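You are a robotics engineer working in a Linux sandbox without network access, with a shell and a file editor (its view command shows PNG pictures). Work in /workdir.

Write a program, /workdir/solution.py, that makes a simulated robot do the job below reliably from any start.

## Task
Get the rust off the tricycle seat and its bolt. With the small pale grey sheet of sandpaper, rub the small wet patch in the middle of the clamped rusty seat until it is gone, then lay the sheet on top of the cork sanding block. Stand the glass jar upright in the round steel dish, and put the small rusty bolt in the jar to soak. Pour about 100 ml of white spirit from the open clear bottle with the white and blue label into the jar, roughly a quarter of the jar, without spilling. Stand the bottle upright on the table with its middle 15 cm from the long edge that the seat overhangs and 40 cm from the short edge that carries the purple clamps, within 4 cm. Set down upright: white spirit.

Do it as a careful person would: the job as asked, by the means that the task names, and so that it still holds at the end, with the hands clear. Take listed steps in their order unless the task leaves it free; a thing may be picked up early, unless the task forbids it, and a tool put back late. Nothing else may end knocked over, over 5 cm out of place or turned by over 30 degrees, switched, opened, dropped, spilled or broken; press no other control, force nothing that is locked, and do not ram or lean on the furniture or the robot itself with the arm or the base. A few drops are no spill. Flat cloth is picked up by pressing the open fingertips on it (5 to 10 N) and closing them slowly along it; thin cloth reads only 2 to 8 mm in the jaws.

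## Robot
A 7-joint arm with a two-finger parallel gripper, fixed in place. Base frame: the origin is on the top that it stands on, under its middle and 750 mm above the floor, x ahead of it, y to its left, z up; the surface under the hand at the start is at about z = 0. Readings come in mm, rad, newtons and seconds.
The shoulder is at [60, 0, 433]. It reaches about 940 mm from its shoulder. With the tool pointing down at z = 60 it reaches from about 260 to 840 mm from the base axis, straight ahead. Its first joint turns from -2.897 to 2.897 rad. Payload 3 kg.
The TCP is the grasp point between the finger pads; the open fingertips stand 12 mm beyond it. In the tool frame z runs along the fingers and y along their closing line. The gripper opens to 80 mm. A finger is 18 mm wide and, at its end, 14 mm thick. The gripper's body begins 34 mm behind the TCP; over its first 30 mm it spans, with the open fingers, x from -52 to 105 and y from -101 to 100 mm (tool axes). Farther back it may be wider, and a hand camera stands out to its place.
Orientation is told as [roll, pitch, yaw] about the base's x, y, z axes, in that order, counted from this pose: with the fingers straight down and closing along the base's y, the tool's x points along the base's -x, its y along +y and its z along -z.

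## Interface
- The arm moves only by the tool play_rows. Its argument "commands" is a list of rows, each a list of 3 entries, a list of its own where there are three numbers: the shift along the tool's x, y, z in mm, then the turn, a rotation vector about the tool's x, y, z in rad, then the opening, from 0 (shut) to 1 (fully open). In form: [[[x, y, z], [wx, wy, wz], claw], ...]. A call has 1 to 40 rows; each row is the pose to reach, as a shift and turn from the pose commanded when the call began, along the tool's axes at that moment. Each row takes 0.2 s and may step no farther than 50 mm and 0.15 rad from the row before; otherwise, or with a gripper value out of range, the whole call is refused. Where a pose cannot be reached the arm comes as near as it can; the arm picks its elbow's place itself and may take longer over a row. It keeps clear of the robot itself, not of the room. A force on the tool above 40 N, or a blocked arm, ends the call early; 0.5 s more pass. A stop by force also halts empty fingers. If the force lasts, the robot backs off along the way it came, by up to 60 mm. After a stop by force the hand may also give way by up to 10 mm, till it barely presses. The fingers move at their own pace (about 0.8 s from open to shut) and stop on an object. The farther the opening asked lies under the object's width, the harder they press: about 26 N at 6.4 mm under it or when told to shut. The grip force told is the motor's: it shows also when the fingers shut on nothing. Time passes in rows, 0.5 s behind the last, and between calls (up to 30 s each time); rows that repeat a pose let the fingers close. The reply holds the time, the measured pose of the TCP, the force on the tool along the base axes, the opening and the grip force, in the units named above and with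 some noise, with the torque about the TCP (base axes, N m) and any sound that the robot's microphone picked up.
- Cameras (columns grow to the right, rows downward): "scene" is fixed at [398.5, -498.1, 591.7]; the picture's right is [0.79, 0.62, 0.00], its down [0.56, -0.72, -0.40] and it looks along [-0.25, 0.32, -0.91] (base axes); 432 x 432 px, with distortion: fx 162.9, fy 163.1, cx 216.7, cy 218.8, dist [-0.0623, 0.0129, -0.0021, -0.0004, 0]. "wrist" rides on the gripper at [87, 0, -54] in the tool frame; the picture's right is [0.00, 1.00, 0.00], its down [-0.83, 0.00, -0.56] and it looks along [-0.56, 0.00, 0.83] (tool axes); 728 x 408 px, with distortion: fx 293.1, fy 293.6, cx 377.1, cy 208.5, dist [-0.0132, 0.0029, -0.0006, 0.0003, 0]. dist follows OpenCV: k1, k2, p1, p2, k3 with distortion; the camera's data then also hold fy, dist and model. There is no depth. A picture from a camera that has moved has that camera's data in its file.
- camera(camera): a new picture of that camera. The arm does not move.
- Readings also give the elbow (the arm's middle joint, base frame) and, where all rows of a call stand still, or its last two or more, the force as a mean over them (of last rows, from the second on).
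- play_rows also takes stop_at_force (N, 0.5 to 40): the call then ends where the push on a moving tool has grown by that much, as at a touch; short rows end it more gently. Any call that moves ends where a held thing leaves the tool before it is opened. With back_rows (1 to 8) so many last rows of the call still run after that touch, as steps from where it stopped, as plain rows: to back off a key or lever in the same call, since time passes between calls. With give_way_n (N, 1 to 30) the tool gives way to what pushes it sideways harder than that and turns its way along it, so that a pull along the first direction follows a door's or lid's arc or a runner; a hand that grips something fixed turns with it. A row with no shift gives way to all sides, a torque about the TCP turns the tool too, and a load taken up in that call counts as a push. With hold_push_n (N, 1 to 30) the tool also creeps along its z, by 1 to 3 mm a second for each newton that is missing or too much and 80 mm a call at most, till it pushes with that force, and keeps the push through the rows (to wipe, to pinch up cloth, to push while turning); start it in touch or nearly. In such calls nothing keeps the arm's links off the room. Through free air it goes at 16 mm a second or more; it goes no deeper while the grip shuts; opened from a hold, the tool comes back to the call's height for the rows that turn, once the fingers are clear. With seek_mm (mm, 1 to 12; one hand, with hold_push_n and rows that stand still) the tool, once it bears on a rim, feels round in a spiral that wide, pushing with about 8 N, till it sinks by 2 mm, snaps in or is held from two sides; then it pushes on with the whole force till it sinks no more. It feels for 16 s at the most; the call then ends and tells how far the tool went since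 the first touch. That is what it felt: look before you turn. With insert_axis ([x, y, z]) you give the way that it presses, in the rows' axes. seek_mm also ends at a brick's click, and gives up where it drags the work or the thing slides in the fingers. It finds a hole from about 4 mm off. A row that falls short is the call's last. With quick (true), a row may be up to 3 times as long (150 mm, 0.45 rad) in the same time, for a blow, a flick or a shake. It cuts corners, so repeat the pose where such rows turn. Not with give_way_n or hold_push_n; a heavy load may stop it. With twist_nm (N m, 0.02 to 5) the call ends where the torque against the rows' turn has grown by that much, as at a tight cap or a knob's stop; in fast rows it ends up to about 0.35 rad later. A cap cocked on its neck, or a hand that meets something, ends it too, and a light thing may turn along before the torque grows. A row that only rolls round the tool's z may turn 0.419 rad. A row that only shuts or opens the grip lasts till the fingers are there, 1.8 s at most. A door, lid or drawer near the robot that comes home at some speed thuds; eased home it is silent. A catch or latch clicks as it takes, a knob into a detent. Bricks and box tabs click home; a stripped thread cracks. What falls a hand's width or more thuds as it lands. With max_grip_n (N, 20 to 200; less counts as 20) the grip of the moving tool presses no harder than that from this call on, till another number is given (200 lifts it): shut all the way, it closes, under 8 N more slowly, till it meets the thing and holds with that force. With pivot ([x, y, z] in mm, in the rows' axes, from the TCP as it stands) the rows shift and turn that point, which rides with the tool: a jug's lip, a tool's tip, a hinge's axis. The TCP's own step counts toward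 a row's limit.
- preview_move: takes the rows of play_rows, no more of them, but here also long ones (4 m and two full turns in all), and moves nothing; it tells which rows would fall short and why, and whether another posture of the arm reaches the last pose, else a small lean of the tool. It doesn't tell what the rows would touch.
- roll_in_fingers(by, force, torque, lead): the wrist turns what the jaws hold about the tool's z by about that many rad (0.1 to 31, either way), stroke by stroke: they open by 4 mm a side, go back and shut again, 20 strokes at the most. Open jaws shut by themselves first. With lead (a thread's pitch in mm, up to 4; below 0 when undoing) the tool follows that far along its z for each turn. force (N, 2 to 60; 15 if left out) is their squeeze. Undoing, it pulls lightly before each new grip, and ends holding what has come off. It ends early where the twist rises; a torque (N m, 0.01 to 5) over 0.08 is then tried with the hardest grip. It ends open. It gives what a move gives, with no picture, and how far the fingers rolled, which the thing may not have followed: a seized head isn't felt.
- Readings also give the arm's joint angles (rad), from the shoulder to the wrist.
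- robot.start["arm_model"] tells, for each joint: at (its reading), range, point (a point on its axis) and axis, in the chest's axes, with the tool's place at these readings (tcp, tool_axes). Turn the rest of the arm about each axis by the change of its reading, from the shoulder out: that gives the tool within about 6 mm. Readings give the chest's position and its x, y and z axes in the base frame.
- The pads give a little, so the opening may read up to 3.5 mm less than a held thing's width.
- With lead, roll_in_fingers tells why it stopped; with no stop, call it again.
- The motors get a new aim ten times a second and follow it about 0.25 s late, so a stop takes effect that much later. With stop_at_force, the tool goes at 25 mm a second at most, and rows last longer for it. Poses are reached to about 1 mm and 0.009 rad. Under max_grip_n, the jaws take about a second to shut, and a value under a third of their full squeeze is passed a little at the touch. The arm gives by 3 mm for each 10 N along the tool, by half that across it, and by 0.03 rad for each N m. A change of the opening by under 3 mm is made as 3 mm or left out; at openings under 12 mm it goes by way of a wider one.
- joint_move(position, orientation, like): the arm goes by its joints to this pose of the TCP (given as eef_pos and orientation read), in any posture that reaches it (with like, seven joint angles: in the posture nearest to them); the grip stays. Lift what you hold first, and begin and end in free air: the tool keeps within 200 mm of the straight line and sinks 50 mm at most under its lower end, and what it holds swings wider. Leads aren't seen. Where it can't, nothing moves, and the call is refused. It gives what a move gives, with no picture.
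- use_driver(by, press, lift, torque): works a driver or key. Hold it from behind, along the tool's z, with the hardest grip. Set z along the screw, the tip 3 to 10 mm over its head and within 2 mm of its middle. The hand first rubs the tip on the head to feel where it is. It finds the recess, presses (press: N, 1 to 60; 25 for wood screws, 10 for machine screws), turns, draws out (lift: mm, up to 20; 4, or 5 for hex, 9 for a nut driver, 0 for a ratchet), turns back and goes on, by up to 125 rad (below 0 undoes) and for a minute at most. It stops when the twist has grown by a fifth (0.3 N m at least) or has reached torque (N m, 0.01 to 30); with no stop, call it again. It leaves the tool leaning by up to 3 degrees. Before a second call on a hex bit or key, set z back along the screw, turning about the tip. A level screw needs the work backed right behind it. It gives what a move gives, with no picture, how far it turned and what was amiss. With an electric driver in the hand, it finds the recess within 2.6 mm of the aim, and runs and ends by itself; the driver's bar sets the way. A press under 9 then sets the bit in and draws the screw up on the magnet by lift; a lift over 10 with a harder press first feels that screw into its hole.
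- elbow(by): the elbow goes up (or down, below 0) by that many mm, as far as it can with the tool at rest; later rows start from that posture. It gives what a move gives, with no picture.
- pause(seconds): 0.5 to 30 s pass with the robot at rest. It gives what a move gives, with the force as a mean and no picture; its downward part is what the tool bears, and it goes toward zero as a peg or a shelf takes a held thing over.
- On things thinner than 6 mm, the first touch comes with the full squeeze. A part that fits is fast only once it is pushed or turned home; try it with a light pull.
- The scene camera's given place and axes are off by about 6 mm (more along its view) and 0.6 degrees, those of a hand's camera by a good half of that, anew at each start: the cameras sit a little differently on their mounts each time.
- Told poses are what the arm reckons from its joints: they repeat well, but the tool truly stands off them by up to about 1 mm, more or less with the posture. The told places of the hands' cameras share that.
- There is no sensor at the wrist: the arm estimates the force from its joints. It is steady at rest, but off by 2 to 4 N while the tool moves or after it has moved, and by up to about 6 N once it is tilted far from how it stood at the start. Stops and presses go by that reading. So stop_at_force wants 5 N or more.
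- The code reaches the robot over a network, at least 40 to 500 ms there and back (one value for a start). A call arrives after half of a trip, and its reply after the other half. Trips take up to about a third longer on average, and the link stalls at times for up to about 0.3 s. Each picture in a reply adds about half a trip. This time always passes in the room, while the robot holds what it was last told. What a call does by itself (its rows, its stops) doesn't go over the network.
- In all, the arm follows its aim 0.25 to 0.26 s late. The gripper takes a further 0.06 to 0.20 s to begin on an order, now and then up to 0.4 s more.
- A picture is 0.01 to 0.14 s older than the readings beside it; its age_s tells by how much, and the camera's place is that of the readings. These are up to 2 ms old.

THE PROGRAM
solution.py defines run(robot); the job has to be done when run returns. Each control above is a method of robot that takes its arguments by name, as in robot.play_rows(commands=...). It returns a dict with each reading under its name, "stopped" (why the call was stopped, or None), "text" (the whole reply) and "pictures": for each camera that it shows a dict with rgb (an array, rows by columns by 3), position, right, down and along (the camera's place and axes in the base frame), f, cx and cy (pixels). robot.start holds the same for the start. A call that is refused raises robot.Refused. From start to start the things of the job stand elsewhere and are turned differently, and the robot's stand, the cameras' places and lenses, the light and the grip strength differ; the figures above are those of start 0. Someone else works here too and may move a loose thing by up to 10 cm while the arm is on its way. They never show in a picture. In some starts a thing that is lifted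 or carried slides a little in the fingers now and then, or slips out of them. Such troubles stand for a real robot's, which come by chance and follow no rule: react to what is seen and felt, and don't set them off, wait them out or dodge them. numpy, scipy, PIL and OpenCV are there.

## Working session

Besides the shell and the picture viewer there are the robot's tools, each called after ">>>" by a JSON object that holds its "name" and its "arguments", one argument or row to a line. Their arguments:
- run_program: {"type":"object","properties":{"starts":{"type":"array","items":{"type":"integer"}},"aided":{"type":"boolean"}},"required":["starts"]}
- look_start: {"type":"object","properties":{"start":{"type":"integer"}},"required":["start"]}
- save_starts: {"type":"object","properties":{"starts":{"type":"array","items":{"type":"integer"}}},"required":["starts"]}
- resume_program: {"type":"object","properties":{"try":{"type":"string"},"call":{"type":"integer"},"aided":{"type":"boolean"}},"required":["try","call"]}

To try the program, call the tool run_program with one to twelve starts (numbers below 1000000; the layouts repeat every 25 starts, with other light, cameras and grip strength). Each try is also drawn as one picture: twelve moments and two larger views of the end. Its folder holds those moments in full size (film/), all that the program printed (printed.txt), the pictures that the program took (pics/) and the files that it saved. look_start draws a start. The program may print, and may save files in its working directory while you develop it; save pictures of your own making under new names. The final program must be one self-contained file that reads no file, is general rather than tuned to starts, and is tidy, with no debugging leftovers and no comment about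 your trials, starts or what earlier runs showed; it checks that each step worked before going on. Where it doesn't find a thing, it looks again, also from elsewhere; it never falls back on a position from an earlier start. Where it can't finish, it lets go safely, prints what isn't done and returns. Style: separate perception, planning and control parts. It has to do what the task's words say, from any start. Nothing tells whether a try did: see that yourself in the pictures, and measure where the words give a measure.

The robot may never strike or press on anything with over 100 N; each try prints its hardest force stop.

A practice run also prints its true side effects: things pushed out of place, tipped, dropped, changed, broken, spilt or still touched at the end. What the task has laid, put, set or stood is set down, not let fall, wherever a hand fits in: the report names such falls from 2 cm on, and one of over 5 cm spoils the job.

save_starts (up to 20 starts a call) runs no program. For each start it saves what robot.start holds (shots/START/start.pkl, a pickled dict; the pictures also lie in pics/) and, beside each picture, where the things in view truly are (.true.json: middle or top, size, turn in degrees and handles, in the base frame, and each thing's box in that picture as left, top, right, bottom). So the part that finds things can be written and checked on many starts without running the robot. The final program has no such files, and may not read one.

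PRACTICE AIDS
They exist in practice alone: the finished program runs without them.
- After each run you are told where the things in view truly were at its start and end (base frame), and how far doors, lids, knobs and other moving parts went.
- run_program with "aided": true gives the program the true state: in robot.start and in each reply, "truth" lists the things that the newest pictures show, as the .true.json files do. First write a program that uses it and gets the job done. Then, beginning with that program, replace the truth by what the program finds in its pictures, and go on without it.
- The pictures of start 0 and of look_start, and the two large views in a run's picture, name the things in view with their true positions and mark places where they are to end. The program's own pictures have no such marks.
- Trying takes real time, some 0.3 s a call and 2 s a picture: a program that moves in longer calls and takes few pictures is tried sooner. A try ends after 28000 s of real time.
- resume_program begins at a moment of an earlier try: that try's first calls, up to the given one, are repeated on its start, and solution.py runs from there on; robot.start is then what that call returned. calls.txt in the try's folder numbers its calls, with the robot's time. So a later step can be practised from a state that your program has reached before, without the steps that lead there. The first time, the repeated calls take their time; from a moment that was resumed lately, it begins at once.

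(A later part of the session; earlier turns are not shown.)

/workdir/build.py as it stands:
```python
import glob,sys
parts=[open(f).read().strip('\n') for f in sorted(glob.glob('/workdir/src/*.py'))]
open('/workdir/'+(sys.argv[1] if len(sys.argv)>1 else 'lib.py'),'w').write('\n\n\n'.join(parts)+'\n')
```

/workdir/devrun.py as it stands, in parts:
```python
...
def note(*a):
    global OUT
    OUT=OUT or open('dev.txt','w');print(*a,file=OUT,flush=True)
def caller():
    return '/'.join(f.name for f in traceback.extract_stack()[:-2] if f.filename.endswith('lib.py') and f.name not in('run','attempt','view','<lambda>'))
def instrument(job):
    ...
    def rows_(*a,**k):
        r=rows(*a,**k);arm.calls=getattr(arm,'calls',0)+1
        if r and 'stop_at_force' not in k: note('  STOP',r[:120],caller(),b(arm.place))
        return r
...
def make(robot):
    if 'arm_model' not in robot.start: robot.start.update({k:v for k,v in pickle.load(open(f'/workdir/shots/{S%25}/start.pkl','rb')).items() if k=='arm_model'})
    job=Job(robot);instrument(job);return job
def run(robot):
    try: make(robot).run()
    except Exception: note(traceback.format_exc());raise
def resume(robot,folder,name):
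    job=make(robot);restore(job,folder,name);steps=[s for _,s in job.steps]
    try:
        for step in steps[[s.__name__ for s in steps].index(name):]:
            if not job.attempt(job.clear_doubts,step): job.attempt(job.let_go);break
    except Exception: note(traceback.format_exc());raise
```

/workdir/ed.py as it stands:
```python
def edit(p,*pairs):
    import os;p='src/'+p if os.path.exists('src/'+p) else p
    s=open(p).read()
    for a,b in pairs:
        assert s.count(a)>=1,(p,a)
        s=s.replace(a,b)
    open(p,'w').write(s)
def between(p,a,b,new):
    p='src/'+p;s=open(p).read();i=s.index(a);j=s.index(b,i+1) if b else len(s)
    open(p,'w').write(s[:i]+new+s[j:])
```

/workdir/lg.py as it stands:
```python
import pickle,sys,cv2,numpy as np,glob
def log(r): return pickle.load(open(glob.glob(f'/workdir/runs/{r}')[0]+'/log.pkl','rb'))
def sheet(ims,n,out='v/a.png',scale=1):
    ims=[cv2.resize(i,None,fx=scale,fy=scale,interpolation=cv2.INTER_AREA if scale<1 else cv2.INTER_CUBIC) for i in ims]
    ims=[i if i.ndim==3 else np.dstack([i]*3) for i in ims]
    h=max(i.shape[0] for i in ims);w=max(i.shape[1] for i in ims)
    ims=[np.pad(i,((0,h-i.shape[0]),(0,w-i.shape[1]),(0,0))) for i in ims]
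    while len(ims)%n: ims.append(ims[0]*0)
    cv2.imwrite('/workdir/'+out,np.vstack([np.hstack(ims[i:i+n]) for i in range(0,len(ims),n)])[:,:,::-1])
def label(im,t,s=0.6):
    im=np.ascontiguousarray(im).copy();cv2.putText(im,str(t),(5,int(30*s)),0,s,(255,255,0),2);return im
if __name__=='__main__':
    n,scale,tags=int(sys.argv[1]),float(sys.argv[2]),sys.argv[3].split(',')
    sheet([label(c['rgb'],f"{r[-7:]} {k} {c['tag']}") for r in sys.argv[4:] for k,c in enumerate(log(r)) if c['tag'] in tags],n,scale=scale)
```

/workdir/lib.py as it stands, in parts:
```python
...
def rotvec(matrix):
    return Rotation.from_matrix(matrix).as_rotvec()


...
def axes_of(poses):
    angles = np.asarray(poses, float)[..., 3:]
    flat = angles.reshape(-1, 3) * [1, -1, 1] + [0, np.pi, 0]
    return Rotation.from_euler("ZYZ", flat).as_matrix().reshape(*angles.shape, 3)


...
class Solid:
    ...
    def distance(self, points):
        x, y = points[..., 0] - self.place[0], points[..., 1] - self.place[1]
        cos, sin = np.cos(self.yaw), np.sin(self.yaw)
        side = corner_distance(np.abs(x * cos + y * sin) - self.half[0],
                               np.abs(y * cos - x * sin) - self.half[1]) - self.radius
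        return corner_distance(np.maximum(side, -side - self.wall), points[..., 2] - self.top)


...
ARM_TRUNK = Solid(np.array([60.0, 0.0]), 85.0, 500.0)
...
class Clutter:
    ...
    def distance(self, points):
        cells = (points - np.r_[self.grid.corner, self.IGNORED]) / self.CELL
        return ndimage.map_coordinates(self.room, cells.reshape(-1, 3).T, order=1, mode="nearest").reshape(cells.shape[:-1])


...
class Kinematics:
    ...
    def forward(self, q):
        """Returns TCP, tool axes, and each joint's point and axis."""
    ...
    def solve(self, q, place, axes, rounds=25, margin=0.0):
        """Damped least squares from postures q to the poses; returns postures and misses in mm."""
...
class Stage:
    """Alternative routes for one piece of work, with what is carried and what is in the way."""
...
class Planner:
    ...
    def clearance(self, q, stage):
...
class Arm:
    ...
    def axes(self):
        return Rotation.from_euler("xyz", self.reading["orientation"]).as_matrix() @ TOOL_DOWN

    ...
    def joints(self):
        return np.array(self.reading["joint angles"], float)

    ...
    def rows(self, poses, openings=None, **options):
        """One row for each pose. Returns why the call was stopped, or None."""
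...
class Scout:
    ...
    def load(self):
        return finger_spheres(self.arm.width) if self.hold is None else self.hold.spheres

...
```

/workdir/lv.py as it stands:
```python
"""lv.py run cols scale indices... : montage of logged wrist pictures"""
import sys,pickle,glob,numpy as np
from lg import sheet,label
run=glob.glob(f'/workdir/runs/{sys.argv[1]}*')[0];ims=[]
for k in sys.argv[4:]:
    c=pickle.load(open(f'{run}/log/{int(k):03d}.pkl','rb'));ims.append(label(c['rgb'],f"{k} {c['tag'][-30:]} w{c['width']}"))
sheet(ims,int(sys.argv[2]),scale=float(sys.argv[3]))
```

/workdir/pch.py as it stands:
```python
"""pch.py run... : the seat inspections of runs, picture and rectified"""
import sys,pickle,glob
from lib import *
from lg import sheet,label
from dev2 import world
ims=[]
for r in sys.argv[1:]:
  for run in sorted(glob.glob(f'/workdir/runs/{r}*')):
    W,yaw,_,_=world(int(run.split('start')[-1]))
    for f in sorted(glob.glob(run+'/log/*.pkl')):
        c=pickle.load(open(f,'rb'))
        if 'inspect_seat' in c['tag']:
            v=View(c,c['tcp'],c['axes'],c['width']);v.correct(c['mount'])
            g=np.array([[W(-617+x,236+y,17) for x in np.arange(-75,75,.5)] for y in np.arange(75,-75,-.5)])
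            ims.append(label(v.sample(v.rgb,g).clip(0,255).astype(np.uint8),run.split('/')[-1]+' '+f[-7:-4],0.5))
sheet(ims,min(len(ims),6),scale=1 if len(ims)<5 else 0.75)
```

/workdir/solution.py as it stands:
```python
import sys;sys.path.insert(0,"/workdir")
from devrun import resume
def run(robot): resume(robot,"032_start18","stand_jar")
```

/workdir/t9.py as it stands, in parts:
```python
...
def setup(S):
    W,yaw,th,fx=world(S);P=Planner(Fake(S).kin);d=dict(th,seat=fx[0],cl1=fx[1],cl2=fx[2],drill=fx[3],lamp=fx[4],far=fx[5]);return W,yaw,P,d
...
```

```bash
cd /workdir && cat runs/034*/dev.txt
```

```text
  plan approach way2  mark 0.98 lean -25 17s
#0 look jar [-601.1 -111.7    0. ] [0.76] err 1.7
held jar w 6.1 grip 25.9 t 288.6
#1 look dish [-339.9 -193.     0. ] [0.88] err 0.9
  touch 0.2 w 6.1
#2 look jar [-339.9 -177.    14. ] [0.27, 0.69] err 1.0
== stand_jar True t 304.5
  plan approach way1  mark 0.91 lean -15 1s
#3 look bolt None [0.32] 
#4 look bolt [-379.9  -53.     0. ] [0.55] err 4.4
#5 look bolt [-377.4  -53.     0. ] [0.56] err 4.0
held bolt w 4.6 grip 26.4 t 331.4
  plan approach way4  mark -0.12 lean 28 1s
#6 look jar [-339.9 -177.    14. ] [0.32, 0.55] err 1.0
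#7 look jar [-341.2 -174.5   14. ] [0.27, 0.56] err 1.5
== soak_bolt True t 349.4
#8 look bottle [-279.9  153.3    0. ] [0.69] err 0.3
held bottle w 70.7 grip 25.4 t 376.9
#13 gauge [147.5, 0.82] [19.9 -0.5 11.2] [-0.5 -0.1] w 69.5 tilt 86.0 true (array([22.6, -0.6, 10.5]), 86)
#16 gauge [92.5, 0.97] [18.6  0.  13.3] [-0.1 -1.8] w 69.5 tilt 85.2 true (array([22.6, -0.2,  9.8]), 85)
  left 92.5 head 6.25
#19 gauge [52.5, 0.99] [18.6 -0.1 13.3] [ 0.1 -1.8] w 69.5 tilt 85.5 true (array([21.9, -0.5, 10.7]), 85)
  left 52.5 head 6.25
== pour True t 461.5
held bottle w 69.5 grip 23.2 t 461.5
  touch -1.9 w 69.2
#20 look bottle [-328.8  122.2    0. ] [0.62] err 1.5
== stand_bottle True t 478.5
```

```bash
cd /workdir
python lv.py 034 3 0.62 1 2 3 5 6 7 9 13 16 19 20
```

```text
(no output)
```

View /workdir/v/a.png

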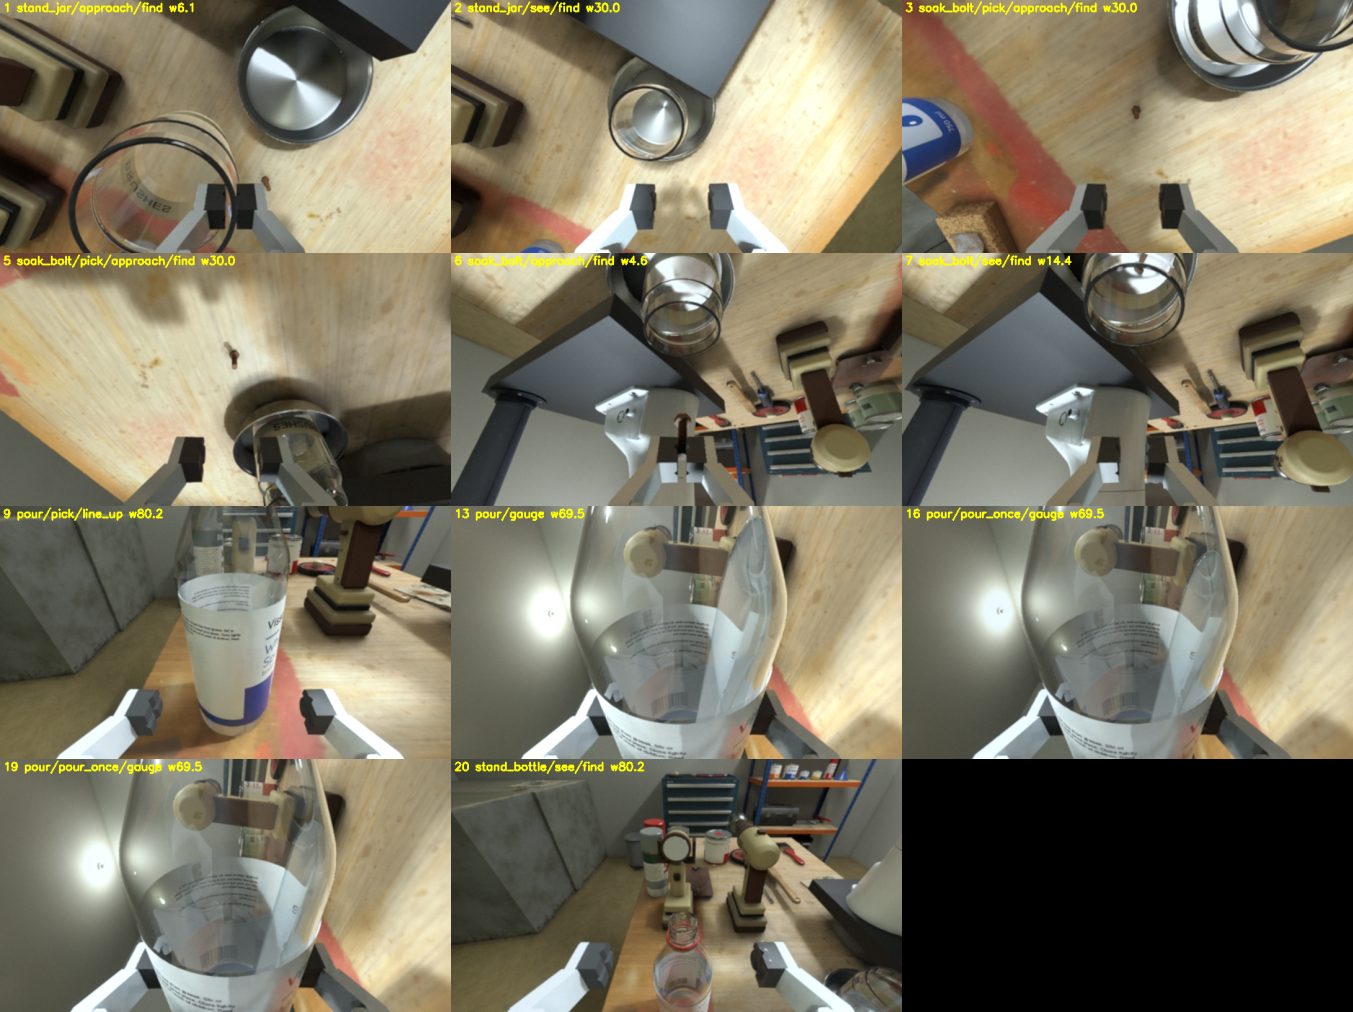

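```bash
cd /workdir && python build.py solution.py && head -20 solution.py
```

```text
import itertools
import warnings
from dataclasses import dataclass, field, replace
from functools import cached_property

import cv2
import numpy as np
from scipy import ndimage
from scipy.optimize import brentq, least_squares
from scipy.spatial.transform import Rotation

UP = np.array([0.0, 0.0, 1.0])
TOOL_DOWN = np.diag([-1.0, 1.0, -1.0])
DEG = np.pi / 180


class Trouble(Exception):
    """A step did not work."""
```

>>> {"name": "run_program", "arguments": {
  "starts": [31]
}}

```text
start 31: the program ran to its end; ended at 160 s after 62 calls; force stops 0; side effects: none; picture: runs/035_start31/film.png
truly, at the start (base frame, mm): sandpaper middle [361.0, 177.0, 1.0], its own corners [[315.0, 183.0, 0.0], [386.0, 139.0, 0.0], [406.0, 171.0, 0.0], [335.0, 215.0, 0.0]], 100% lying open; sanding block middle [495.0, 314.0, 15.0], turned -16.0 degrees; glass jar middle [214.0, 295.0, 50.0], turned 172.0 degrees; steel parts dish middle [336.0, -22.0, 21.0], turned -43.0 degrees; rusty bolt middle [293.0, 173.0, 15.0], turned 149.0 degrees; white spirit bottle middle [583.0, 135.0, 122.0], turned -27.0 degrees; work table top [672.0, -134.0, 0.0], turned -45.0 degrees; side bar clamp middle [228.0, 433.0, -112.0], turned -32.0 degrees; tricycle seat middle [385.0, 455.0, 8.0], turned -45.0 degrees; corner bar clamp middle [339.0, 552.0, -112.0], turned -43.0 degrees; side clamp release lever middle [194.0, 453.0, -40.0], turned to -0.0 degrees (shut 0.0, open 12.0); corner clamp release lever middle [310.0, 579.0, -40.0], turned to -0.0 degrees (shut 0.0, open 12.0)
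truly, at the end (base frame, mm): sandpaper middle [361.0, 177.0, 1.0], its own corners [[315.0, 183.0, 0.0], [386.0, 139.0, 0.0], [406.0, 171.0, 0.0], [335.0, 215.0, 0.0]], 100% lying open; sanding block middle [495.0, 314.0, 15.0], turned -16.0 degrees; glass jar middle [214.0, 295.0, 50.0], turned 172.0 degrees; steel parts dish middle [336.0, -22.0, 21.0], turned -43.0 degrees; rusty bolt middle [293.0, 173.0, 15.0], turned 149.0 degrees; white spirit bottle middle [583.0, 135.0, 122.0], turned -27.0 degrees; work table top [672.0, -134.0, 0.0], turned -45.0 degrees; side bar clamp middle [228.0, 433.0, -112.0], turned -32.0 degrees; tricycle seat middle [385.0, 455.0, 8.0], turned -45.0 degrees; side clamp release lever middle [194.0, 453.0, -40.0], turned to -0.0 degrees (shut 0.0, open 12.0); side clamp jaw middle [199.0, 450.0, -72.0], slid to 45.6 (shut 0.0, open 195.0); cordless drill middle [599.0, -132.0, 146.0], turned -45.0 degrees; cordless drill gear slider middle [593.0, -126.0, 238.0], slid to 0.0 (shut 0.0, open 14.0); battery pack middle [580.0, -113.0, 28.0], turned -45.0 degrees; lamp head middle [712.0, 17.0, 218.0], turned to 0.0 degrees (shut -30.0, open 30.0); work lamp middle [716.0, 12.0, 142.0], turned 133.0 degrees
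truly, parts that move: side clamp release lever turns from 0 (shut) to 12 (open) degrees: -0 at the start, -0 to -0 on the way, -0 at the end; corner clamp release lever turns from 0 (shut) to 12 (open) degrees: -0 at the start, -0 to -0 on the way, -0 at the end; cordless drill gear slider slides from 0 (shut) to 14 (open) mm: 0 at the start, 0 to 0 on the way, 0 at the end; lamp head turns from -30 (shut) to 30 (open) degrees: 0 at the start, 0 to 0 on the way, 0 at the end; cordless drill reversing slider slides from 0 (shut) to 6 (open) mm: 0 at the start, 0 to 0 on the way, 0 at the end; lamp button slides from 0 (shut) to 4 (open) mm: -0 at the start, -0 to -0 on the way, -0 at the end; cordless drill wire brush turns from 0 (shut) to 360 (open) degrees: 0 at the start, 0 to 0 on the way, 0 at the end; cordless drill trigger slides from 0 (shut) to 9 (open) mm: -0 at the start, -0 to -0 on the way, -0 at the end
Trouble: a move was stopped: the arm fell short
Trouble: a move was stopped: the arm fell short
Trouble: a move was stopped: the arm fell short
Trouble: a move was stopped: the arm fell short
Not done: rubbing the wet patch off the seat; laying the sheet on the block; standing the jar in the dish; putting the bolt in the jar; pouring the white spirit into the jar; standing the bottle at its place
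```

```bash
cd /workdir; cat runs/035*/printed.txt; ls runs/035*/pics | wc -l
```

```text
Trouble: a move was stopped: the arm fell short
Trouble: a move was stopped: the arm fell short
Trouble: a move was stopped: the arm fell short
Trouble: a move was stopped: the arm fell short
Not done: rubbing the wet patch off the seat; laying the sheet on the block; standing the jar in the dish; putting the bolt in the jar; pouring the white spirit into the jar; standing the bottle at its place
48
```

```bash
cd /workdir
python - <<'E'
from ed import *
edit('devrun.py',('''        r=rows(*a,**k);arm.calls=getattr(arm,'calls',0)+1
''','''        q0=arm.joints;p0=arm.pose;r=rows(*a,**k);last=np.atleast_2d(a[0])[-1]
        gap=np.linalg.norm(arm.place-last[:3]);turn=np.linalg.norm(rotvec(arm.axes.T@axes_of(last)))
        if not r and 'hold_push_n' not in k and (gap>6 or turn>0.05):
            q=q0[None]
            for p in np.atleast_2d(a[0]): q,m=job.scout.planner.kin.solve(q,p[:3],axes_of(p),5)
            note(f'  SHORT {gap:.0f} {turn:.2f}',caller(),len(np.atleast_2d(a[0])),[l[:260] for l in arm.reading['text'].split('\\n') if 'row' in l],*[np.round(v,2).tolist() for v in (q0,arm.joints,q[0])])
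            pickle.dump((q0,p0,a[0],arm.reading),open(f"short{arm.reading['clock']:.0f}.pkl",'wb'))
'''),
('''    try: make(robot).run()
''','''    try: make(robot).run();import resource;note('MB',resource.getrusage(0).ru_maxrss//1024,'cpu',int(time.process_time()))
'''))
E
echo 'import sys;sys.path.insert(0,"/workdir")
from devrun import run' > solution.py
```

```text
(no output)
```

>>> {"name": "run_program", "arguments": {
  "starts": [31,2,5],
  "aided": true
}}

```text
start 31: the program ran to its end; ended at 160 s after 62 calls; force stops 0; side effects: none; picture: runs/036_start31/film.png
truly, at the start (base frame, mm): sandpaper middle [361.0, 177.0, 1.0], its own corners [[315.0, 183.0, 0.0], [386.0, 139.0, 0.0], [406.0, 171.0, 0.0], [335.0, 215.0, 0.0]], 100% lying open; sanding block middle [495.0, 314.0, 15.0], turned -16.0 degrees; glass jar middle [214.0, 295.0, 50.0], turned 172.0 degrees; steel parts dish middle [336.0, -22.0, 21.0], turned -43.0 degrees; rusty bolt middle [293.0, 173.0, 15.0], turned 149.0 degrees; white spirit bottle middle [583.0, 135.0, 122.0], turned -27.0 degrees; work table top [672.0, -134.0, 0.0], turned -45.0 degrees; side bar clamp middle [228.0, 433.0, -112.0], turned -32.0 degrees; tricycle seat middle [385.0, 455.0, 8.0], turned -45.0 degrees; corner bar clamp middle [339.0, 552.0, -112.0], turned -43.0 degrees; side clamp release lever middle [194.0, 453.0, -40.0], turned to -0.0 degrees (shut 0.0, open 12.0); corner clamp release lever middle [310.0, 579.0, -40.0], turned to -0.0 degrees (shut 0.0, open 12.0)
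truly, at the end (base frame, mm): sandpaper middle [361.0, 177.0, 1.0], its own corners [[315.0, 183.0, 0.0], [386.0, 139.0, 0.0], [406.0, 171.0, 0.0], [335.0, 215.0, 0.0]], 100% lying open; sanding block middle [495.0, 314.0, 15.0], turned -16.0 degrees; glass jar middle [214.0, 295.0, 50.0], turned 172.0 degrees; steel parts dish middle [336.0, -22.0, 21.0], turned -43.0 degrees; rusty bolt middle [293.0, 173.0, 15.0], turned 149.0 degrees; white spirit bottle middle [583.0, 135.0, 122.0], turned -27.0 degrees; work table top [672.0, -134.0, 0.0], turned -45.0 degrees; side bar clamp middle [228.0, 433.0, -112.0], turned -32.0 degrees; tricycle seat middle [385.0, 455.0, 8.0], turned -45.0 degrees; side clamp release lever middle [194.0, 453.0, -40.0], turned to -0.0 degrees (shut 0.0, open 12.0); side clamp jaw middle [199.0, 450.0, -72.0], slid to 45.6 (shut 0.0, open 195.0); cordless drill middle [599.0, -132.0, 146.0], turned -45.0 degrees; cordless drill gear slider middle [593.0, -126.0, 238.0], slid to 0.0 (shut 0.0, open 14.0); battery pack middle [580.0, -113.0, 28.0], turned -45.0 degrees; side clamp trigger middle [154.0, 479.0, -93.0], turned to -0.0 degrees (shut 0.0, open 17.0); lamp head middle [712.0, 17.0, 218.0], turned to 0.0 degrees (shut -30.0, open 30.0)
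truly, parts that move: side clamp release lever turns from 0 (shut) to 12 (open) degrees: -0 at the start, -0 to -0 on the way, -0 at the end; corner clamp release lever turns from 0 (shut) to 12 (open) degrees: -0 at the start, -0 to -0 on the way, -0 at the end; cordless drill gear slider slides from 0 (shut) to 14 (open) mm: 0 at the start, 0 to 0 on the way, 0 at the end; lamp head turns from -30 (shut) to 30 (open) degrees: 0 at the start, 0 to 0 on the way, 0 at the end; cordless drill reversing slider slides from 0 (shut) to 6 (open) mm: 0 at the start, 0 to 0 on the way, 0 at the end; lamp button slides from 0 (shut) to 4 (open) mm: -0 at the start, -0 to -0 on the way, -0 at the end; cordless drill wire brush turns from 0 (shut) to 360 (open) degrees: 0 at the start, 0 to 0 on the way, 0 at the end; cordless drill trigger slides from 0 (shut) to 9 (open) mm: -0 at the start, -0 to -0 on the way, -0 at the end
Trouble: a move was stopped: the arm fell short
Trouble: a move was stopped: the arm fell short
Trouble: a move was stopped: the arm fell short
Trouble: a move was stopped: the arm fell short
Not done: rubbing the wet patch off the seat; laying the sheet on the block; standing the jar in the dish; putting the bolt in the jar; pouring the white spirit into the jar; standing the bottle at its place

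start 2: the program ran to its end; ended at 219 s after 63 calls; force stops 0; side effects: none; picture: runs/036_start2/film.png
truly, at the start (base frame, mm): sandpaper middle [380.0, 470.0, 1.0], its own corners [[352.0, 507.0, 0.0], [371.0, 425.0, 0.0], [408.0, 433.0, 0.0], [389.0, 515.0, 0.0]], 100% lying open; sanding block middle [504.0, 465.0, 15.0], turned -16.0 degrees; glass jar middle [148.0, 621.0, 50.0], turned 83.0 degrees; steel parts dish middle [132.0, 373.0, 21.0], turned -69.0 degrees; white spirit bottle middle [472.0, 312.0, 122.0], turned 32.0 degrees; work table top [380.0, 30.0, 0.0], turned -90.0 degrees; lamp head middle [515.0, 109.0, 218.0], turned to 0.0 degrees (shut -30.0, open 30.0); cordless drill gear slider middle [330.0, 92.0, 238.0], slid to 0.0 (shut 0.0, open 14.0); lamp button middle [516.0, 126.0, 145.0], slid to -0.0 (shut 0.0, open 4.0); cordless drill middle [330.0, 82.0, 146.0], turned -90.0 degrees; work lamp middle [515.0, 102.0, 142.0], turned 88.0 degrees; grey primer can cap middle [588.0, -5.0, 186.0], turned -80.0 degrees; cordless drill wire brush middle [330.0, -63.0, 202.0], turned to 0.0 degrees (shut 0.0, open 360.0); battery pack middle [330.0, 110.0, 28.0], turned -90.0 degrees; battery pack middle [515.0, 102.0, 28.0], turned 88.0 degrees; grey primer spray can middle [588.0, -5.0, 90.0], turned -80.0 degrees
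truly, at the end (base frame, mm): sandpaper middle [328.0, 468.0, 4.0], its own corners [[318.0, 505.0, 1.0], [301.0, 442.0, 0.0], [337.0, 431.0, 0.0], [355.0, 496.0, 0.0]], 92% lying open; sanding block middle [504.0, 465.0, 15.0], turned -16.0 degrees; glass jar middle [148.0, 621.0, 50.0], turned 83.0 degrees; steel parts dish middle [132.0, 373.0, 21.0], turned -69.0 degrees; rusty bolt middle [263.0, 314.0, 15.0], turned -103.0 degrees; white spirit bottle middle [472.0, 312.0, 122.0], turned 32.0 degrees; work table top [380.0, 30.0, 0.0], turned -90.0 degrees; side bar clamp middle [467.0, 745.0, -112.0], turned -77.0 degrees; tricycle seat middle [594.0, 650.0, 8.0], turned -90.0 degrees; battery pack middle [330.0, 110.0, 28.0], turned -90.0 degrees; side clamp release lever middle [458.0, 783.0, -40.0], turned to -0.0 degrees (shut 0.0, open 12.0); side clamp jaw middle [459.0, 777.0, -72.0], slid to 45.6 (shut 0.0, open 195.0); cordless drill middle [330.0, 82.0, 146.0], turned -90.0 degrees; work lamp middle [515.0, 102.0, 142.0], turned 88.0 degrees; lamp head middle [515.0, 109.0, 218.0], turned to 0.0 degrees (shut -30.0, open 30.0); battery pack middle [515.0, 102.0, 28.0], turned 88.0 degrees
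truly, parts that move: lamp head turns from -30 (shut) to 30 (open) degrees: 0 at the start, 0 to 0 on the way, 0 at the end; cordless drill gear slider slides from 0 (shut) to 14 (open) mm: 0 at the start, 0 to 0 on the way, 0 at the end; lamp button slides from 0 (shut) to 4 (open) mm: -0 at the start, -0 to -0 on the way, -0 at the end; cordless drill wire brush turns from 0 (shut) to 360 (open) degrees: 0 at the start, 0 to 0 on the way, 0 at the end; cordless drill reversing slider slides from 0 (shut) to 6 (open) mm: 0 at the start, 0 to 0 on the way, 0 at the end; side clamp release lever turns from 0 (shut) to 12 (open) degrees: -0 at the start, -0 to -0 on the way, -0 at the end; side clamp jaw slides from 0 (shut) to 195 (open) mm: 45.6 at the start, 45.6 to 45.6 on the way, 45.6 at the end; corner clamp release lever turns from 0 (shut) to 12 (open) degrees: -0 at the start, -0 to -0 on the way, -0 at the end
Trouble: there is no clear way for the arm
Trouble: there is no clear way for the arm
Trouble: there is no clear way for the arm
Trouble: there is no clear way for the arm
Not done: rubbing the wet patch off the seat; laying the sheet on the block; standing the jar in the dish; putting the bolt in the jar; pouring the white spirit into the jar; standing the bottle at its place

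start 5: the program ran to its end; ended at 275 s after 86 calls; force stops 0; side effects: none; picture: runs/036_start5/film.png
truly, at the start (base frame, mm): sandpaper middle [389.0, -148.0, 1.0], its own corners [[395.0, -103.0, 0.0], [351.0, -174.0, 0.0], [383.0, -194.0, 0.0], [427.0, -123.0, 0.0]], 100% lying open; sanding block middle [486.0, -213.0, 15.0], turned 119.0 degrees; glass jar middle [512.0, 16.0, 50.0], turned 83.0 degrees; steel parts dish middle [182.0, -170.0, 21.0], turned 55.0 degrees; white spirit bottle middle [386.0, -315.0, 122.0], turned 126.0 degrees; work table top [78.0, -460.0, 0.0], turned -135.0 degrees; side bar clamp middle [645.0, -15.0, -112.0], turned -122.0 degrees; side clamp release lever middle [665.0, 18.0, -40.0], turned to -0.0 degrees (shut 0.0, open 12.0); tricycle seat middle [667.0, -173.0, 8.0], turned -135.0 degrees
truly, at the end (base frame, mm): sandpaper middle [484.0, -207.0, 32.0], its own corners [[517.0, -229.0, 30.0], [485.0, -169.0, 31.0], [451.0, -186.0, 31.0], [484.0, -247.0, 31.0]], 95% lying open; sanding block middle [485.0, -212.0, 15.0], turned 119.0 degrees; glass jar middle [512.0, 16.0, 50.0], turned 83.0 degrees; steel parts dish middle [182.0, -170.0, 21.0], turned 55.0 degrees; rusty bolt middle [260.0, -7.0, 15.0], turned 174.0 degrees; white spirit bottle middle [386.0, -315.0, 122.0], turned 126.0 degrees; work table top [78.0, -460.0, 0.0], turned -135.0 degrees; tricycle seat middle [667.0, -173.0, 8.0], turned -135.0 degrees; lamp head middle [229.0, -500.0, 218.0], turned to 0.0 degrees (shut -30.0, open 30.0); lamp button middle [242.0, -487.0, 145.0], slid to -0.0 (shut 0.0, open 4.0); side bar clamp middle [645.0, -16.0, -112.0], turned -122.0 degrees; work lamp middle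 [224.0, -504.0, 142.0], turned 43.0 degrees; corner bar clamp middle [765.0, -127.0, -112.0], turned -133.0 degrees; cordless drill gear slider middle [86.0, -380.0, 238.0], slid to 0.0 (shut 0.0, open 14.0); cordless drill reversing slider middle [95.0, -376.0, 158.0], slid to 0.0 (shut 0.0, open 6.0)
truly, parts that move: side clamp release lever turns from 0 (shut) to 12 (open) degrees: -0 at the start, -0 to -0 on the way, -0 at the end; lamp head turns from -30 (shut) to 30 (open) degrees: 0 at the start, 0 to 0 on the way, 0 at the end; cordless drill gear slider slides from 0 (shut) to 14 (open) mm: 0 at the start, 0 to 0 on the way, 0 at the end; cordless drill wire brush turns from 0 (shut) to 360 (open) degrees: 0 at the start, 0 to 0 on the way, 0 at the end; lamp button slides from 0 (shut) to 4 (open) mm: -0 at the start, -0 to -0 on the way, -0 at the end; cordless drill reversing slider slides from 0 (shut) to 6 (open) mm: 0 at the start, 0 to 0 on the way, 0 at the end; corner clamp release lever turns from 0 (shut) to 12 (open) degrees: -0 at the start, -0 to -0 on the way, -0 at the end; side clamp jaw slides from 0 (shut) to 195 (open) mm: 45.6 at the start, 45.6 to 45.6 on the way, 45.6 at the end
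Trouble: the sheet does not lie well on the block
Trouble: there is no clear way for the arm
Trouble: there is no clear way for the arm
Trouble: there is no clear way for the arm
Not done: laying the sheet on the block; standing the jar in the dish; putting the bolt in the jar; pouring the white spirit into the jar; standing the bottle at its place
```

```bash
cd /workdir; for d in runs/036*; do echo $d; cut -c1-700 $d/dev.txt | head -50; done
```

```text
runs/036_start2
middle [-467.6  -42.1    0. ] [0.79, 0.39]
build True 36s goal [-320.1  121.4] seat [-640.8  243. ] mount [-2.8  0.5  5.7  0.  -0.2  0.1] [0.5, 0.85, 0.51, 1.06, 0.82, 0.45] ['1.1', '1.0', '2.9', '2.6', '0.4', '2.8'] 
build True 40s goal [-320.6  121.4] seat [-639.3  239.6] mount [-3.   0.2  5.7 -0.  -0.1  0.1] [0.51, 0.85, 0.52, 1.17, 0.82, 0.45] ['1.1', '1.0', '2.9', '1.1', '0.4', '2.6'] 
== survey True t 90.2
#20 patch [-619.6  239.7] 1119 0.6
  plan approach way0 J mark 1.09 lean 0 26s
#21 look sheet [-440.1    1.7    0. ] [0.88, 0.41, 0.0] err 1.7
  touch 1.4 w 50.0
held sheet w 2.1 grip 42.9 t 192.1
  choose raised NoWay('there is no clear way for the arm') in rub_patch/go
held sheet w 2.1 grip 42.7 t 194.0
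  choose raised NoWay('there is no clear way for the arm') in rub_patch/go
held sheet w 2.1 grip 43.0 t 195.9
  choose raised NoWay('there is no clear way for the arm') in rub_patch/go
held sheet w 2.1 grip 42.8 t 197.7
  choose raised NoWay('there is no clear way for the arm') in rub_patch/go
== rub_patch False t 199.6
  touch 1.5 w 2.1
== let_go True t 219.4
MB 437 cpu 117
runs/036_start31
middle [-469.    72.8    0. ] [0.81, 0.44]
build True 37s goal [-321.3  120.5] seat [-629.7  238.4] mount [ 0.9  1.2 -0.5 -0.   0.1  0. ] [0.55, 0.83, 0.51, 0.86, 0.52, 0.35] ['1.8', '1.8', '1.1', '2.5', '3.2', '2.1'] {'sheet', 'bolt'}
build True 42s goal [-317.7  119. ] seat [-630.2  237.9] mount [ 0.9  1.7 -0.3  0.   0.1  0. ] [0.58, 0.85, 0.48, 1.07, 0.53, 0.35] ['1.4', '1.4', '3.2', '2.5', '3.2', '2.1'] {'sheet', 'bolt'}
== survey True t 99.7
#20 look sheet [-438.1   -0.5    0. ] [0.75, 0.25] err 2.0
#21 look bolt [-483.1  -50.9    0. ] [0.64] err 2.1
  SHORT 189 0.00 rub_patch/inspect_seat/look_from/go/enter/move/follow 8 ["out of reach, approached as far as the arm can: row 3 (row 3: the arm would meet the robot's body; short by 27.0 mm and 0.0 rad)"] [2.11, -0.99, -1.99, 2.78, -1.73, 0.88, -1.98] [1.98, -0.95, -1.76, 2.82, -1.52, 0.92, -2.08] [1.64, -1.12, -1.0, 2.79, -0.9, 1.32, -2.32]
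  inspect_seat raised Trouble('a move was stopped: the arm fell short') in rub_patch
  SHORT 59 0.00 recover/follow 6 ["out of reach, approached as far as the arm can: row 1 (row 1: the arm would meet the robot's body; short by 5.0 mm and 0.0 rad)"] [1.98, -0.95, -1.76, 2.82, -1.52, 0.92, -2.08] [1.98, -0.95, -1.75, 2.82, -1.52, 0.92, -2.08] [1.8, -0.98, -1.47, 2.86, -1.3, 1.03, -2.19]
  SHORT 50 0.00 recover/follow 5 ["out of reach, approached as far as the arm can: row 1 (row 1: the arm would meet the robot's body; short by 6.0 mm and 0.0 rad)"] [1.98, -0.95, -1.75, 2.82, -1.52, 0.92, -2.08] [1.98, -0.95, -1.75, 2.82, -1.52, 0.92, -2.08] [1.82, -0.96, -1.51, 2.86, -1.33, 1.01, -2.18]
  SHORT 188 0.00 rub_patch/inspect_seat/look_from/go/enter/move/follow 6 ["out of reach, approached as far as the arm can: row 1 (row 1: the arm would meet the robot's body; short by 19.0 mm and 0.0 rad)"] [1.98, -0.95, -1.75, 2.82, -1.52, 0.92, -2.08] [1.98, -0.95, -1.75, 2.82, -1.52, 0.92, -2.08] [1.65, -1.13, -1.01, 2.79, -0.91, 1.33, -2.32]
  inspect_seat raised Trouble('a move was stopped: the arm fell short') in rub_patch
  SHORT 60 0.00 recover/follow 6 ["out of reach, approached as far as the arm can: row 1 (row 1: the arm would meet the robot's body; short by 6.0 mm and 0.0 rad)"] [1.98, -0.95, -1.75, 2.82, -1.52, 0.92, -2.08] [1.98, -0.95, -1.75, 2.82, -1.52, 0.92, -2.08] [1.8, -0.98, -1.47, 2.86, -1.29, 1.03, -2.19]
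  SHORT 50 0.00 recover/follow 5 ["out of reach, approached as far as the arm can: row 1 (row 1: the arm would meet the robot's body; short by 6.0 mm and 0.0 rad)"] [1.98, -0.95, -1.75, 2.82, -1.52, 0.92, -2.08] [1.98, -0.95, -1.75, 2.82, -1.52, 0.92, -2.08] [1.82, -0.96, -1.51, 2.86, -1.33, 1.01, -2.18]
  SHORT 188 0.00 rub_patch/inspect_seat/look_from/go/enter/move/follow 6 ["out of reach, approached as far as the arm can: row 1 (row 1: the arm would meet the robot's body; short by 19.0 mm and 0.0 rad)"] [1.98, -0.95, -1.75, 2.82, -1.52, 0.92, -2.08] [1.98, -0.95, -1.75, 2.82, -1.52, 0.92, -2.08] [1.65, -1.13, -1.01, 2.79, -0.91, 1.33, -2.32]
  inspect_seat raised Trouble('a move was stopped: the arm fell short') in rub_patch
  SHORT 60 0.00 recover/follow 6 ["out of reach, approached as far as the arm can: row 1 (row 1: the arm would meet the robot's body; short by 6.0 mm and 0.0 rad)"] [1.98, -0.95, -1.75, 2.82, -1.52, 0.92, -2.08] [1.98, -0.95, -1.75, 2.82, -1.52, 0.92, -2.08] [1.8, -0.98, -1.47, 2.86, -1.29, 1.03, -2.19]
  SHORT 50 0.00 recover/follow 5 ["out of reach, approached as far as the arm can: row 1 (row 1: the arm would meet the robot's body; short by 6.0 mm and 0.0 rad)"] [1.98, -0.95, -1.75, 2.82, -1.52, 0.92, -2.08] [1.98, -0.95, -1.75, 2.82, -1.52, 0.92, -2.08] [1.82, -0.96, -1.51, 2.86, -1.33, 1.01, -2.18]
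  SHORT 188 0.00 rub_patch/inspect_seat/look_from/go/enter/move/follow 6 ["out of reach, approached as far as the arm can: row 1 (row 1: the arm would meet the robot's body; short by 19.0 mm and 0.0 rad)"] [1.98, -0.95, -1.75, 2.82, -1.52, 0.92, -2.08] [1.98, -0.95, -1.75, 2.82, -1.52, 0.92, -2.08] [1.65, -1.13, -1.01, 2.79, -0.91, 1.33, -2.32]
  inspect_seat raised Trouble('a move was stopped: the arm fell short') in rub_patch
  SHORT 60 0.00 recover/follow 6 ["out of reach, approached as far as the arm can: row 1 (row 1: the arm would meet the robot's body; short by 6.0 mm and 0.0 rad)"] [1.98, -0.95, -1.75, 2.82, -1.52, 0.92, -2.08] [1.98, -0.95, -1.75, 2.82, -1.52, 0.92, -2.08] [1.8, -0.98, -1.47, 2.86, -1.29, 1.03, -2.19]
  SHORT 50 0.00 recover/follow 5 ["out of reach, approached as far as the arm can: row 1 (row 1: the arm would meet the robot's body; short by 6.0 mm and 0.0 rad)"] [1.98, -0.95, -1.75, 2.82, -1.52, 0.92, -2.08] [1.98, -0.95, -1.75, 2.82, -1.52, 0.92, -2.08] [1.82, -0.96, -1.51, 2.86, -1.33, 1.01, -2.18]
== rub_patch False t 159.4
== let_go True t 159.4
MB 432 cpu 91
runs/036_start5
middle [-467.4   44.7    0. ] [0.73, 0.41]
build True 37s goal [-318.5  117.4] seat [-632.3  230. ] mount [ 2.1 -2.1  4.6  0.1  0.2  0. ] [0.54, 0.77, 0.59, 0.96, 0.81, 0.35] ['2.5', '2.4', '4.7', '4.5', '1.5', '1.8'] {'bolt'}
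build True 42s goal [-318.5  117.4] seat [-633.9  229.5] mount [ 1.6 -2.2  4.1  0.1  0.3  0. ] [0.55, 0.8, 0.57, 1.08, 0.81, 0.34] ['2.5', '2.4', '2.3', '4.5', '1.5', '0.7'] {'bolt'}
== survey True t 95.8
  plan look_from way2  mark 0.66 lean 28 1s
#20 look bolt [-448.  -188.7    0. ] [0.55] err 2.3
#21 patch [-618.8  238.5] 1152 0.59
  plan approach way0  mark 0.65 lean 0 14s
#22 look sheet [-438.3   -0.4    0. ] [0.9, 0.27] err 1.8
  touch 1.9 w 50.0
held sheet w 2.4 grip 12.1 t 173.8
  plan rub_patch way0 J mark 0.16 lean 0 0s
  touch 1.3 w 2.4
  touch 1.4 w 2.4
#23 patch [-614.9  244.8] 471 0.38
== rub_patch True t 227.4
held sheet w 2.4 grip 12.0 t 227.4
#24 look block [-463.9  113.6    0. ] [1.21] err 1.6
  touch 1.5 w 2.4
#25 look sheet [-272.1   86.2    0. ] [0.88, 0.86, 0.11] err 194.7
  choose raised NoWay('there is no clear way for the arm') in lay_sheet/take_sheet/pick/approach/go
  pick raised NoWay('there is no clear way for the arm') in lay_sheet/take_sheet
  choose raised NoWay('there is no clear way for the arm') in lay_sheet/take_sheet/pick/approach/go
  pick raised NoWay('there is no clear way for the arm') in lay_sheet/take_sheet
  choose raised NoWay('there is no clear way for the arm') in lay_sheet/take_sheet/pick/approach/go
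  pick raised NoWay('there is no clear way for the arm') in lay_sheet/take_sheet
== lay_sheet False t 275.0
== let_go True t 275.0
MB 433 cpu 122
```

```bash
cd /workdir
cat > t10.py <<'E'
from t9 import *
np.set_printoptions(precision=0)
W,yaw,P,d=setup(6)
for q in ([2.11,-0.99,-1.99,2.78,-1.73,0.88,-1.98],[1.98,-0.95,-1.76,2.82,-1.52,0.92,-2.08],[1.8,-0.98,-1.47,2.86,-1.3,1.03,-2.19]):
    q=np.array([q]);tcp,tool,pts,ax=P.kin.forward(q);print(tcp[0],tool[0].T.round(2).tolist(),pts[0,3:].tolist() and pts[0,3:].round().tolist())
    c=tcp+P.HAND[:,:3]@tool[0].T;dd=ARM_TRUNK.distance(c)-P.HAND[:,3];k=dd.argmin();print(' trunk',dd[k],P.HAND[k],c[k],'wrist',ARM_TRUNK.distance(pts[0,4]),P.clearance(q,Stage(None,[])))
for f in sorted(glob.glob('runs/036_start31/short*.pkl'))[:1]:
    q0,p0,rows,r=pickle.load(open(f,'rb'));print(p0,rows[:4,:3],r['elbow'])
E
python t10.py; python lv.py 036_start5 2 0.7 24 25; cp v/a.png v/b.png; python pch.py 036_start5; python - <<'E'
import cv2,numpy as np
a=cv2.imread('/workdir/v/a.png');b=cv2.imread('/workdir/v/b.png');import glob
c=cv2.imread(sorted(glob.glob('/workdir/runs/036_start31/film/*scene*'))[-1]);c=cv2.resize(c,(300,300))
a=np.hstack([a,c]);w=max(a.shape[1],b.shape[1]);cv2.imwrite('/workdir/v/a.png',np.vstack([np.pad(i,((0,0),(0,w-i.shape[1]),(0,0))) for i in (a,b)]))
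E
```

```text
[310. 180. 118.] [[0.87, 0.49, 0.0], [0.49, -0.87, -0.0], [-0.0, 0.0, -1.0]] [[270.0, -204.0, 578.0], [319.0, 92.0, 325.0], [319.0, 92.0, 325.0], [310.0, 180.0, 218.0]]
 trunk 167.6242932108288 [   0.    0. -225.   55.] [310. 179. 343.] wrist 190.2492268793764 [97.]
[318. 188. 170.] [[0.87, 0.5, 0.0], [0.5, -0.87, -0.01], [-0.0, 0.01, -1.0]] [[240.0, -212.0, 604.0], [319.0, 99.0, 377.0], [319.0, 99.0, 377.0], [318.0, 187.0, 270.0]]
 trunk 178.53727819901064 [   0.    0. -225.   55.] [318. 186. 395.] wrist 192.3305468831249 [100.]
[320. 188. 232.] [[0.87, 0.5, 0.01], [0.5, -0.87, 0.0], [0.01, 0.0, -1.0]] [[199.0, -232.0, 616.0], [311.0, 100.0, 439.0], [311.0, 100.0, 439.0], [320.0, 187.0, 332.0]]
 trunk 179.5836681297419 [   0.    0. -225.   55.] [319. 187. 457.] wrist 185.0048268436695 [95.]
[311. 181. 119.   4.  -0.   0.] [[320. 187. 126.]
 [320. 187. 162.]
 [320. 187. 198.]
 [320. 187. 234.]] [240.2, -211.1, 605.9]Traceback (most recent call last):
  File "<stdin>", line 3, in <module>
IndexError: list index out of range
```

View /workdir/v/a.png

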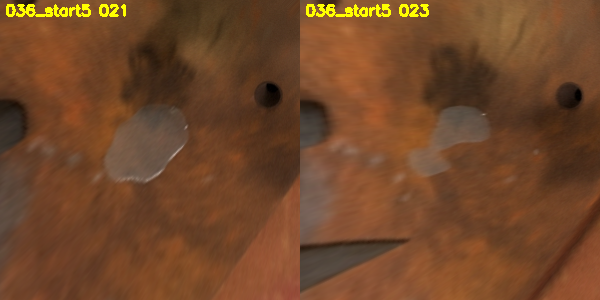

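```bash
cd /workdir && ls runs/036_start31/film | head -3; python - <<'E'
import cv2,numpy as np,glob,pickle
fs=sorted(glob.glob('/workdir/runs/036_start31/film/*'));print(len(fs))
c=[cv2.resize(cv2.imread(f),(500,500)) for f in (fs[0],fs[10])];b=cv2.imread('/workdir/v/b.png');a=np.hstack(c)
w=max(a.shape[1],b.shape[1]);cv2.imwrite('/workdir/v/a.png',np.vstack([np.pad(i,((0,0),(0,w-i.shape[1]),(0,0))) for i in (a,b)]))
for s in range(25):
    st=pickle.load(open(f'/workdir/shots/{s}/start.pkl','rb'));print(s,np.round(st['pictures']['scene']['position']).astype(int).tolist(),end=' ')
E
```

```text
00_0s.png
01_6s.png
02_26s.png
12
0 [398, -498, 592] 1 [51, 495, 594] 2 [220, 647, 752] 3 [399, 646, 593] 4 [398, 648, 752] 5 [219, -647, 752] 6 [399, -495, 754] 7 [399, 497, 752] 8 [399, 498, 752] 9 [399, -498, 752] 10 [221, -646, 593] 11 [51, 496, 753] 12 [222, 646, 594] 13 [51, 646, 753] 14 [220, 495, 593] 15 [400, 646, 593] 16 [399, 646, 593] 17 [49, -647, 592] 18 [221, 646, 593] 19 [220, 646, 593] 20 [218, -646, 593] 21 [222, 496, 593] 22 [222, 647, 752] 23 [50, -647, 752] 24 [398, -647, 592] 
```

View /workdir/v/a.png

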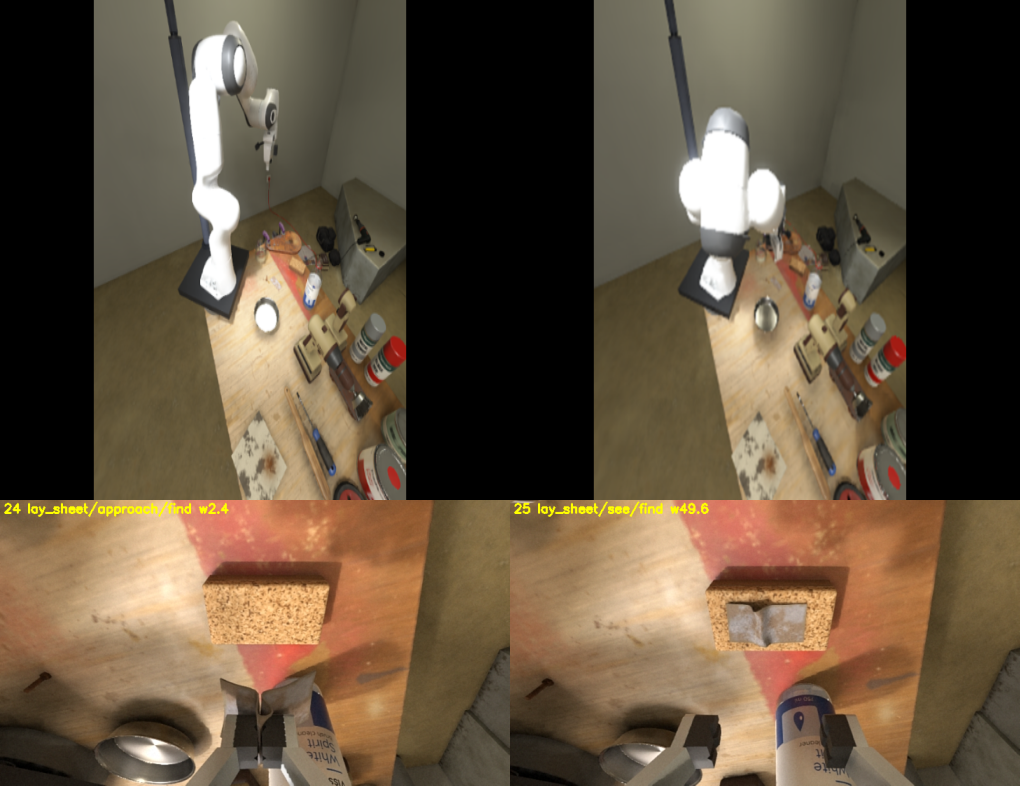

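```bash
cd /workdir && grep -n "" runs/036_start31/calls.txt | sed -n '46,52p' | cut -d: -f2; cat > solution.py <<'E'
import sys;sys.path.insert(0,'/workdir')
from devrun import *
def run(robot):
    job=make(robot);arm=job.arm;R=arm.axes;print(arm.place,arm.joints.round(2).tolist())
    def pv(sh,tu=(0,0,0),n=6):
        r=robot.preview_move(commands=[[(R.T@np.array(sh,float)*k/n).tolist(),(R.T@np.array(tu,float)*k/n).tolist(),1.0] for k in range(1,n+1)]);return r
    r=pv((0,0,120));print({k:v for k,v in r.items() if k not in('truth','text')},r['text'][:900])
    for sh in ((60,0,0),(-60,0,0),(0,60,0),(0,-60,0),(0,0,-60)): print(sh,pv(sh)['text'][:130])
    for tu in ((.6,0,0),(-.6,0,0),(0,.6,0),(0,-.6,0),(0,0,.9),(0,0,-.9)): print(tu,pv((0,0,0),tu)['text'][:130])
E
```

```text
46 135.9 s joint_move
47 138.2 s play_rows
48 138.3 s camera
49 147.4 s play_rows
50 147.5 s camera
51 149.3 s play_rows
52 150.1 s play_rows
```

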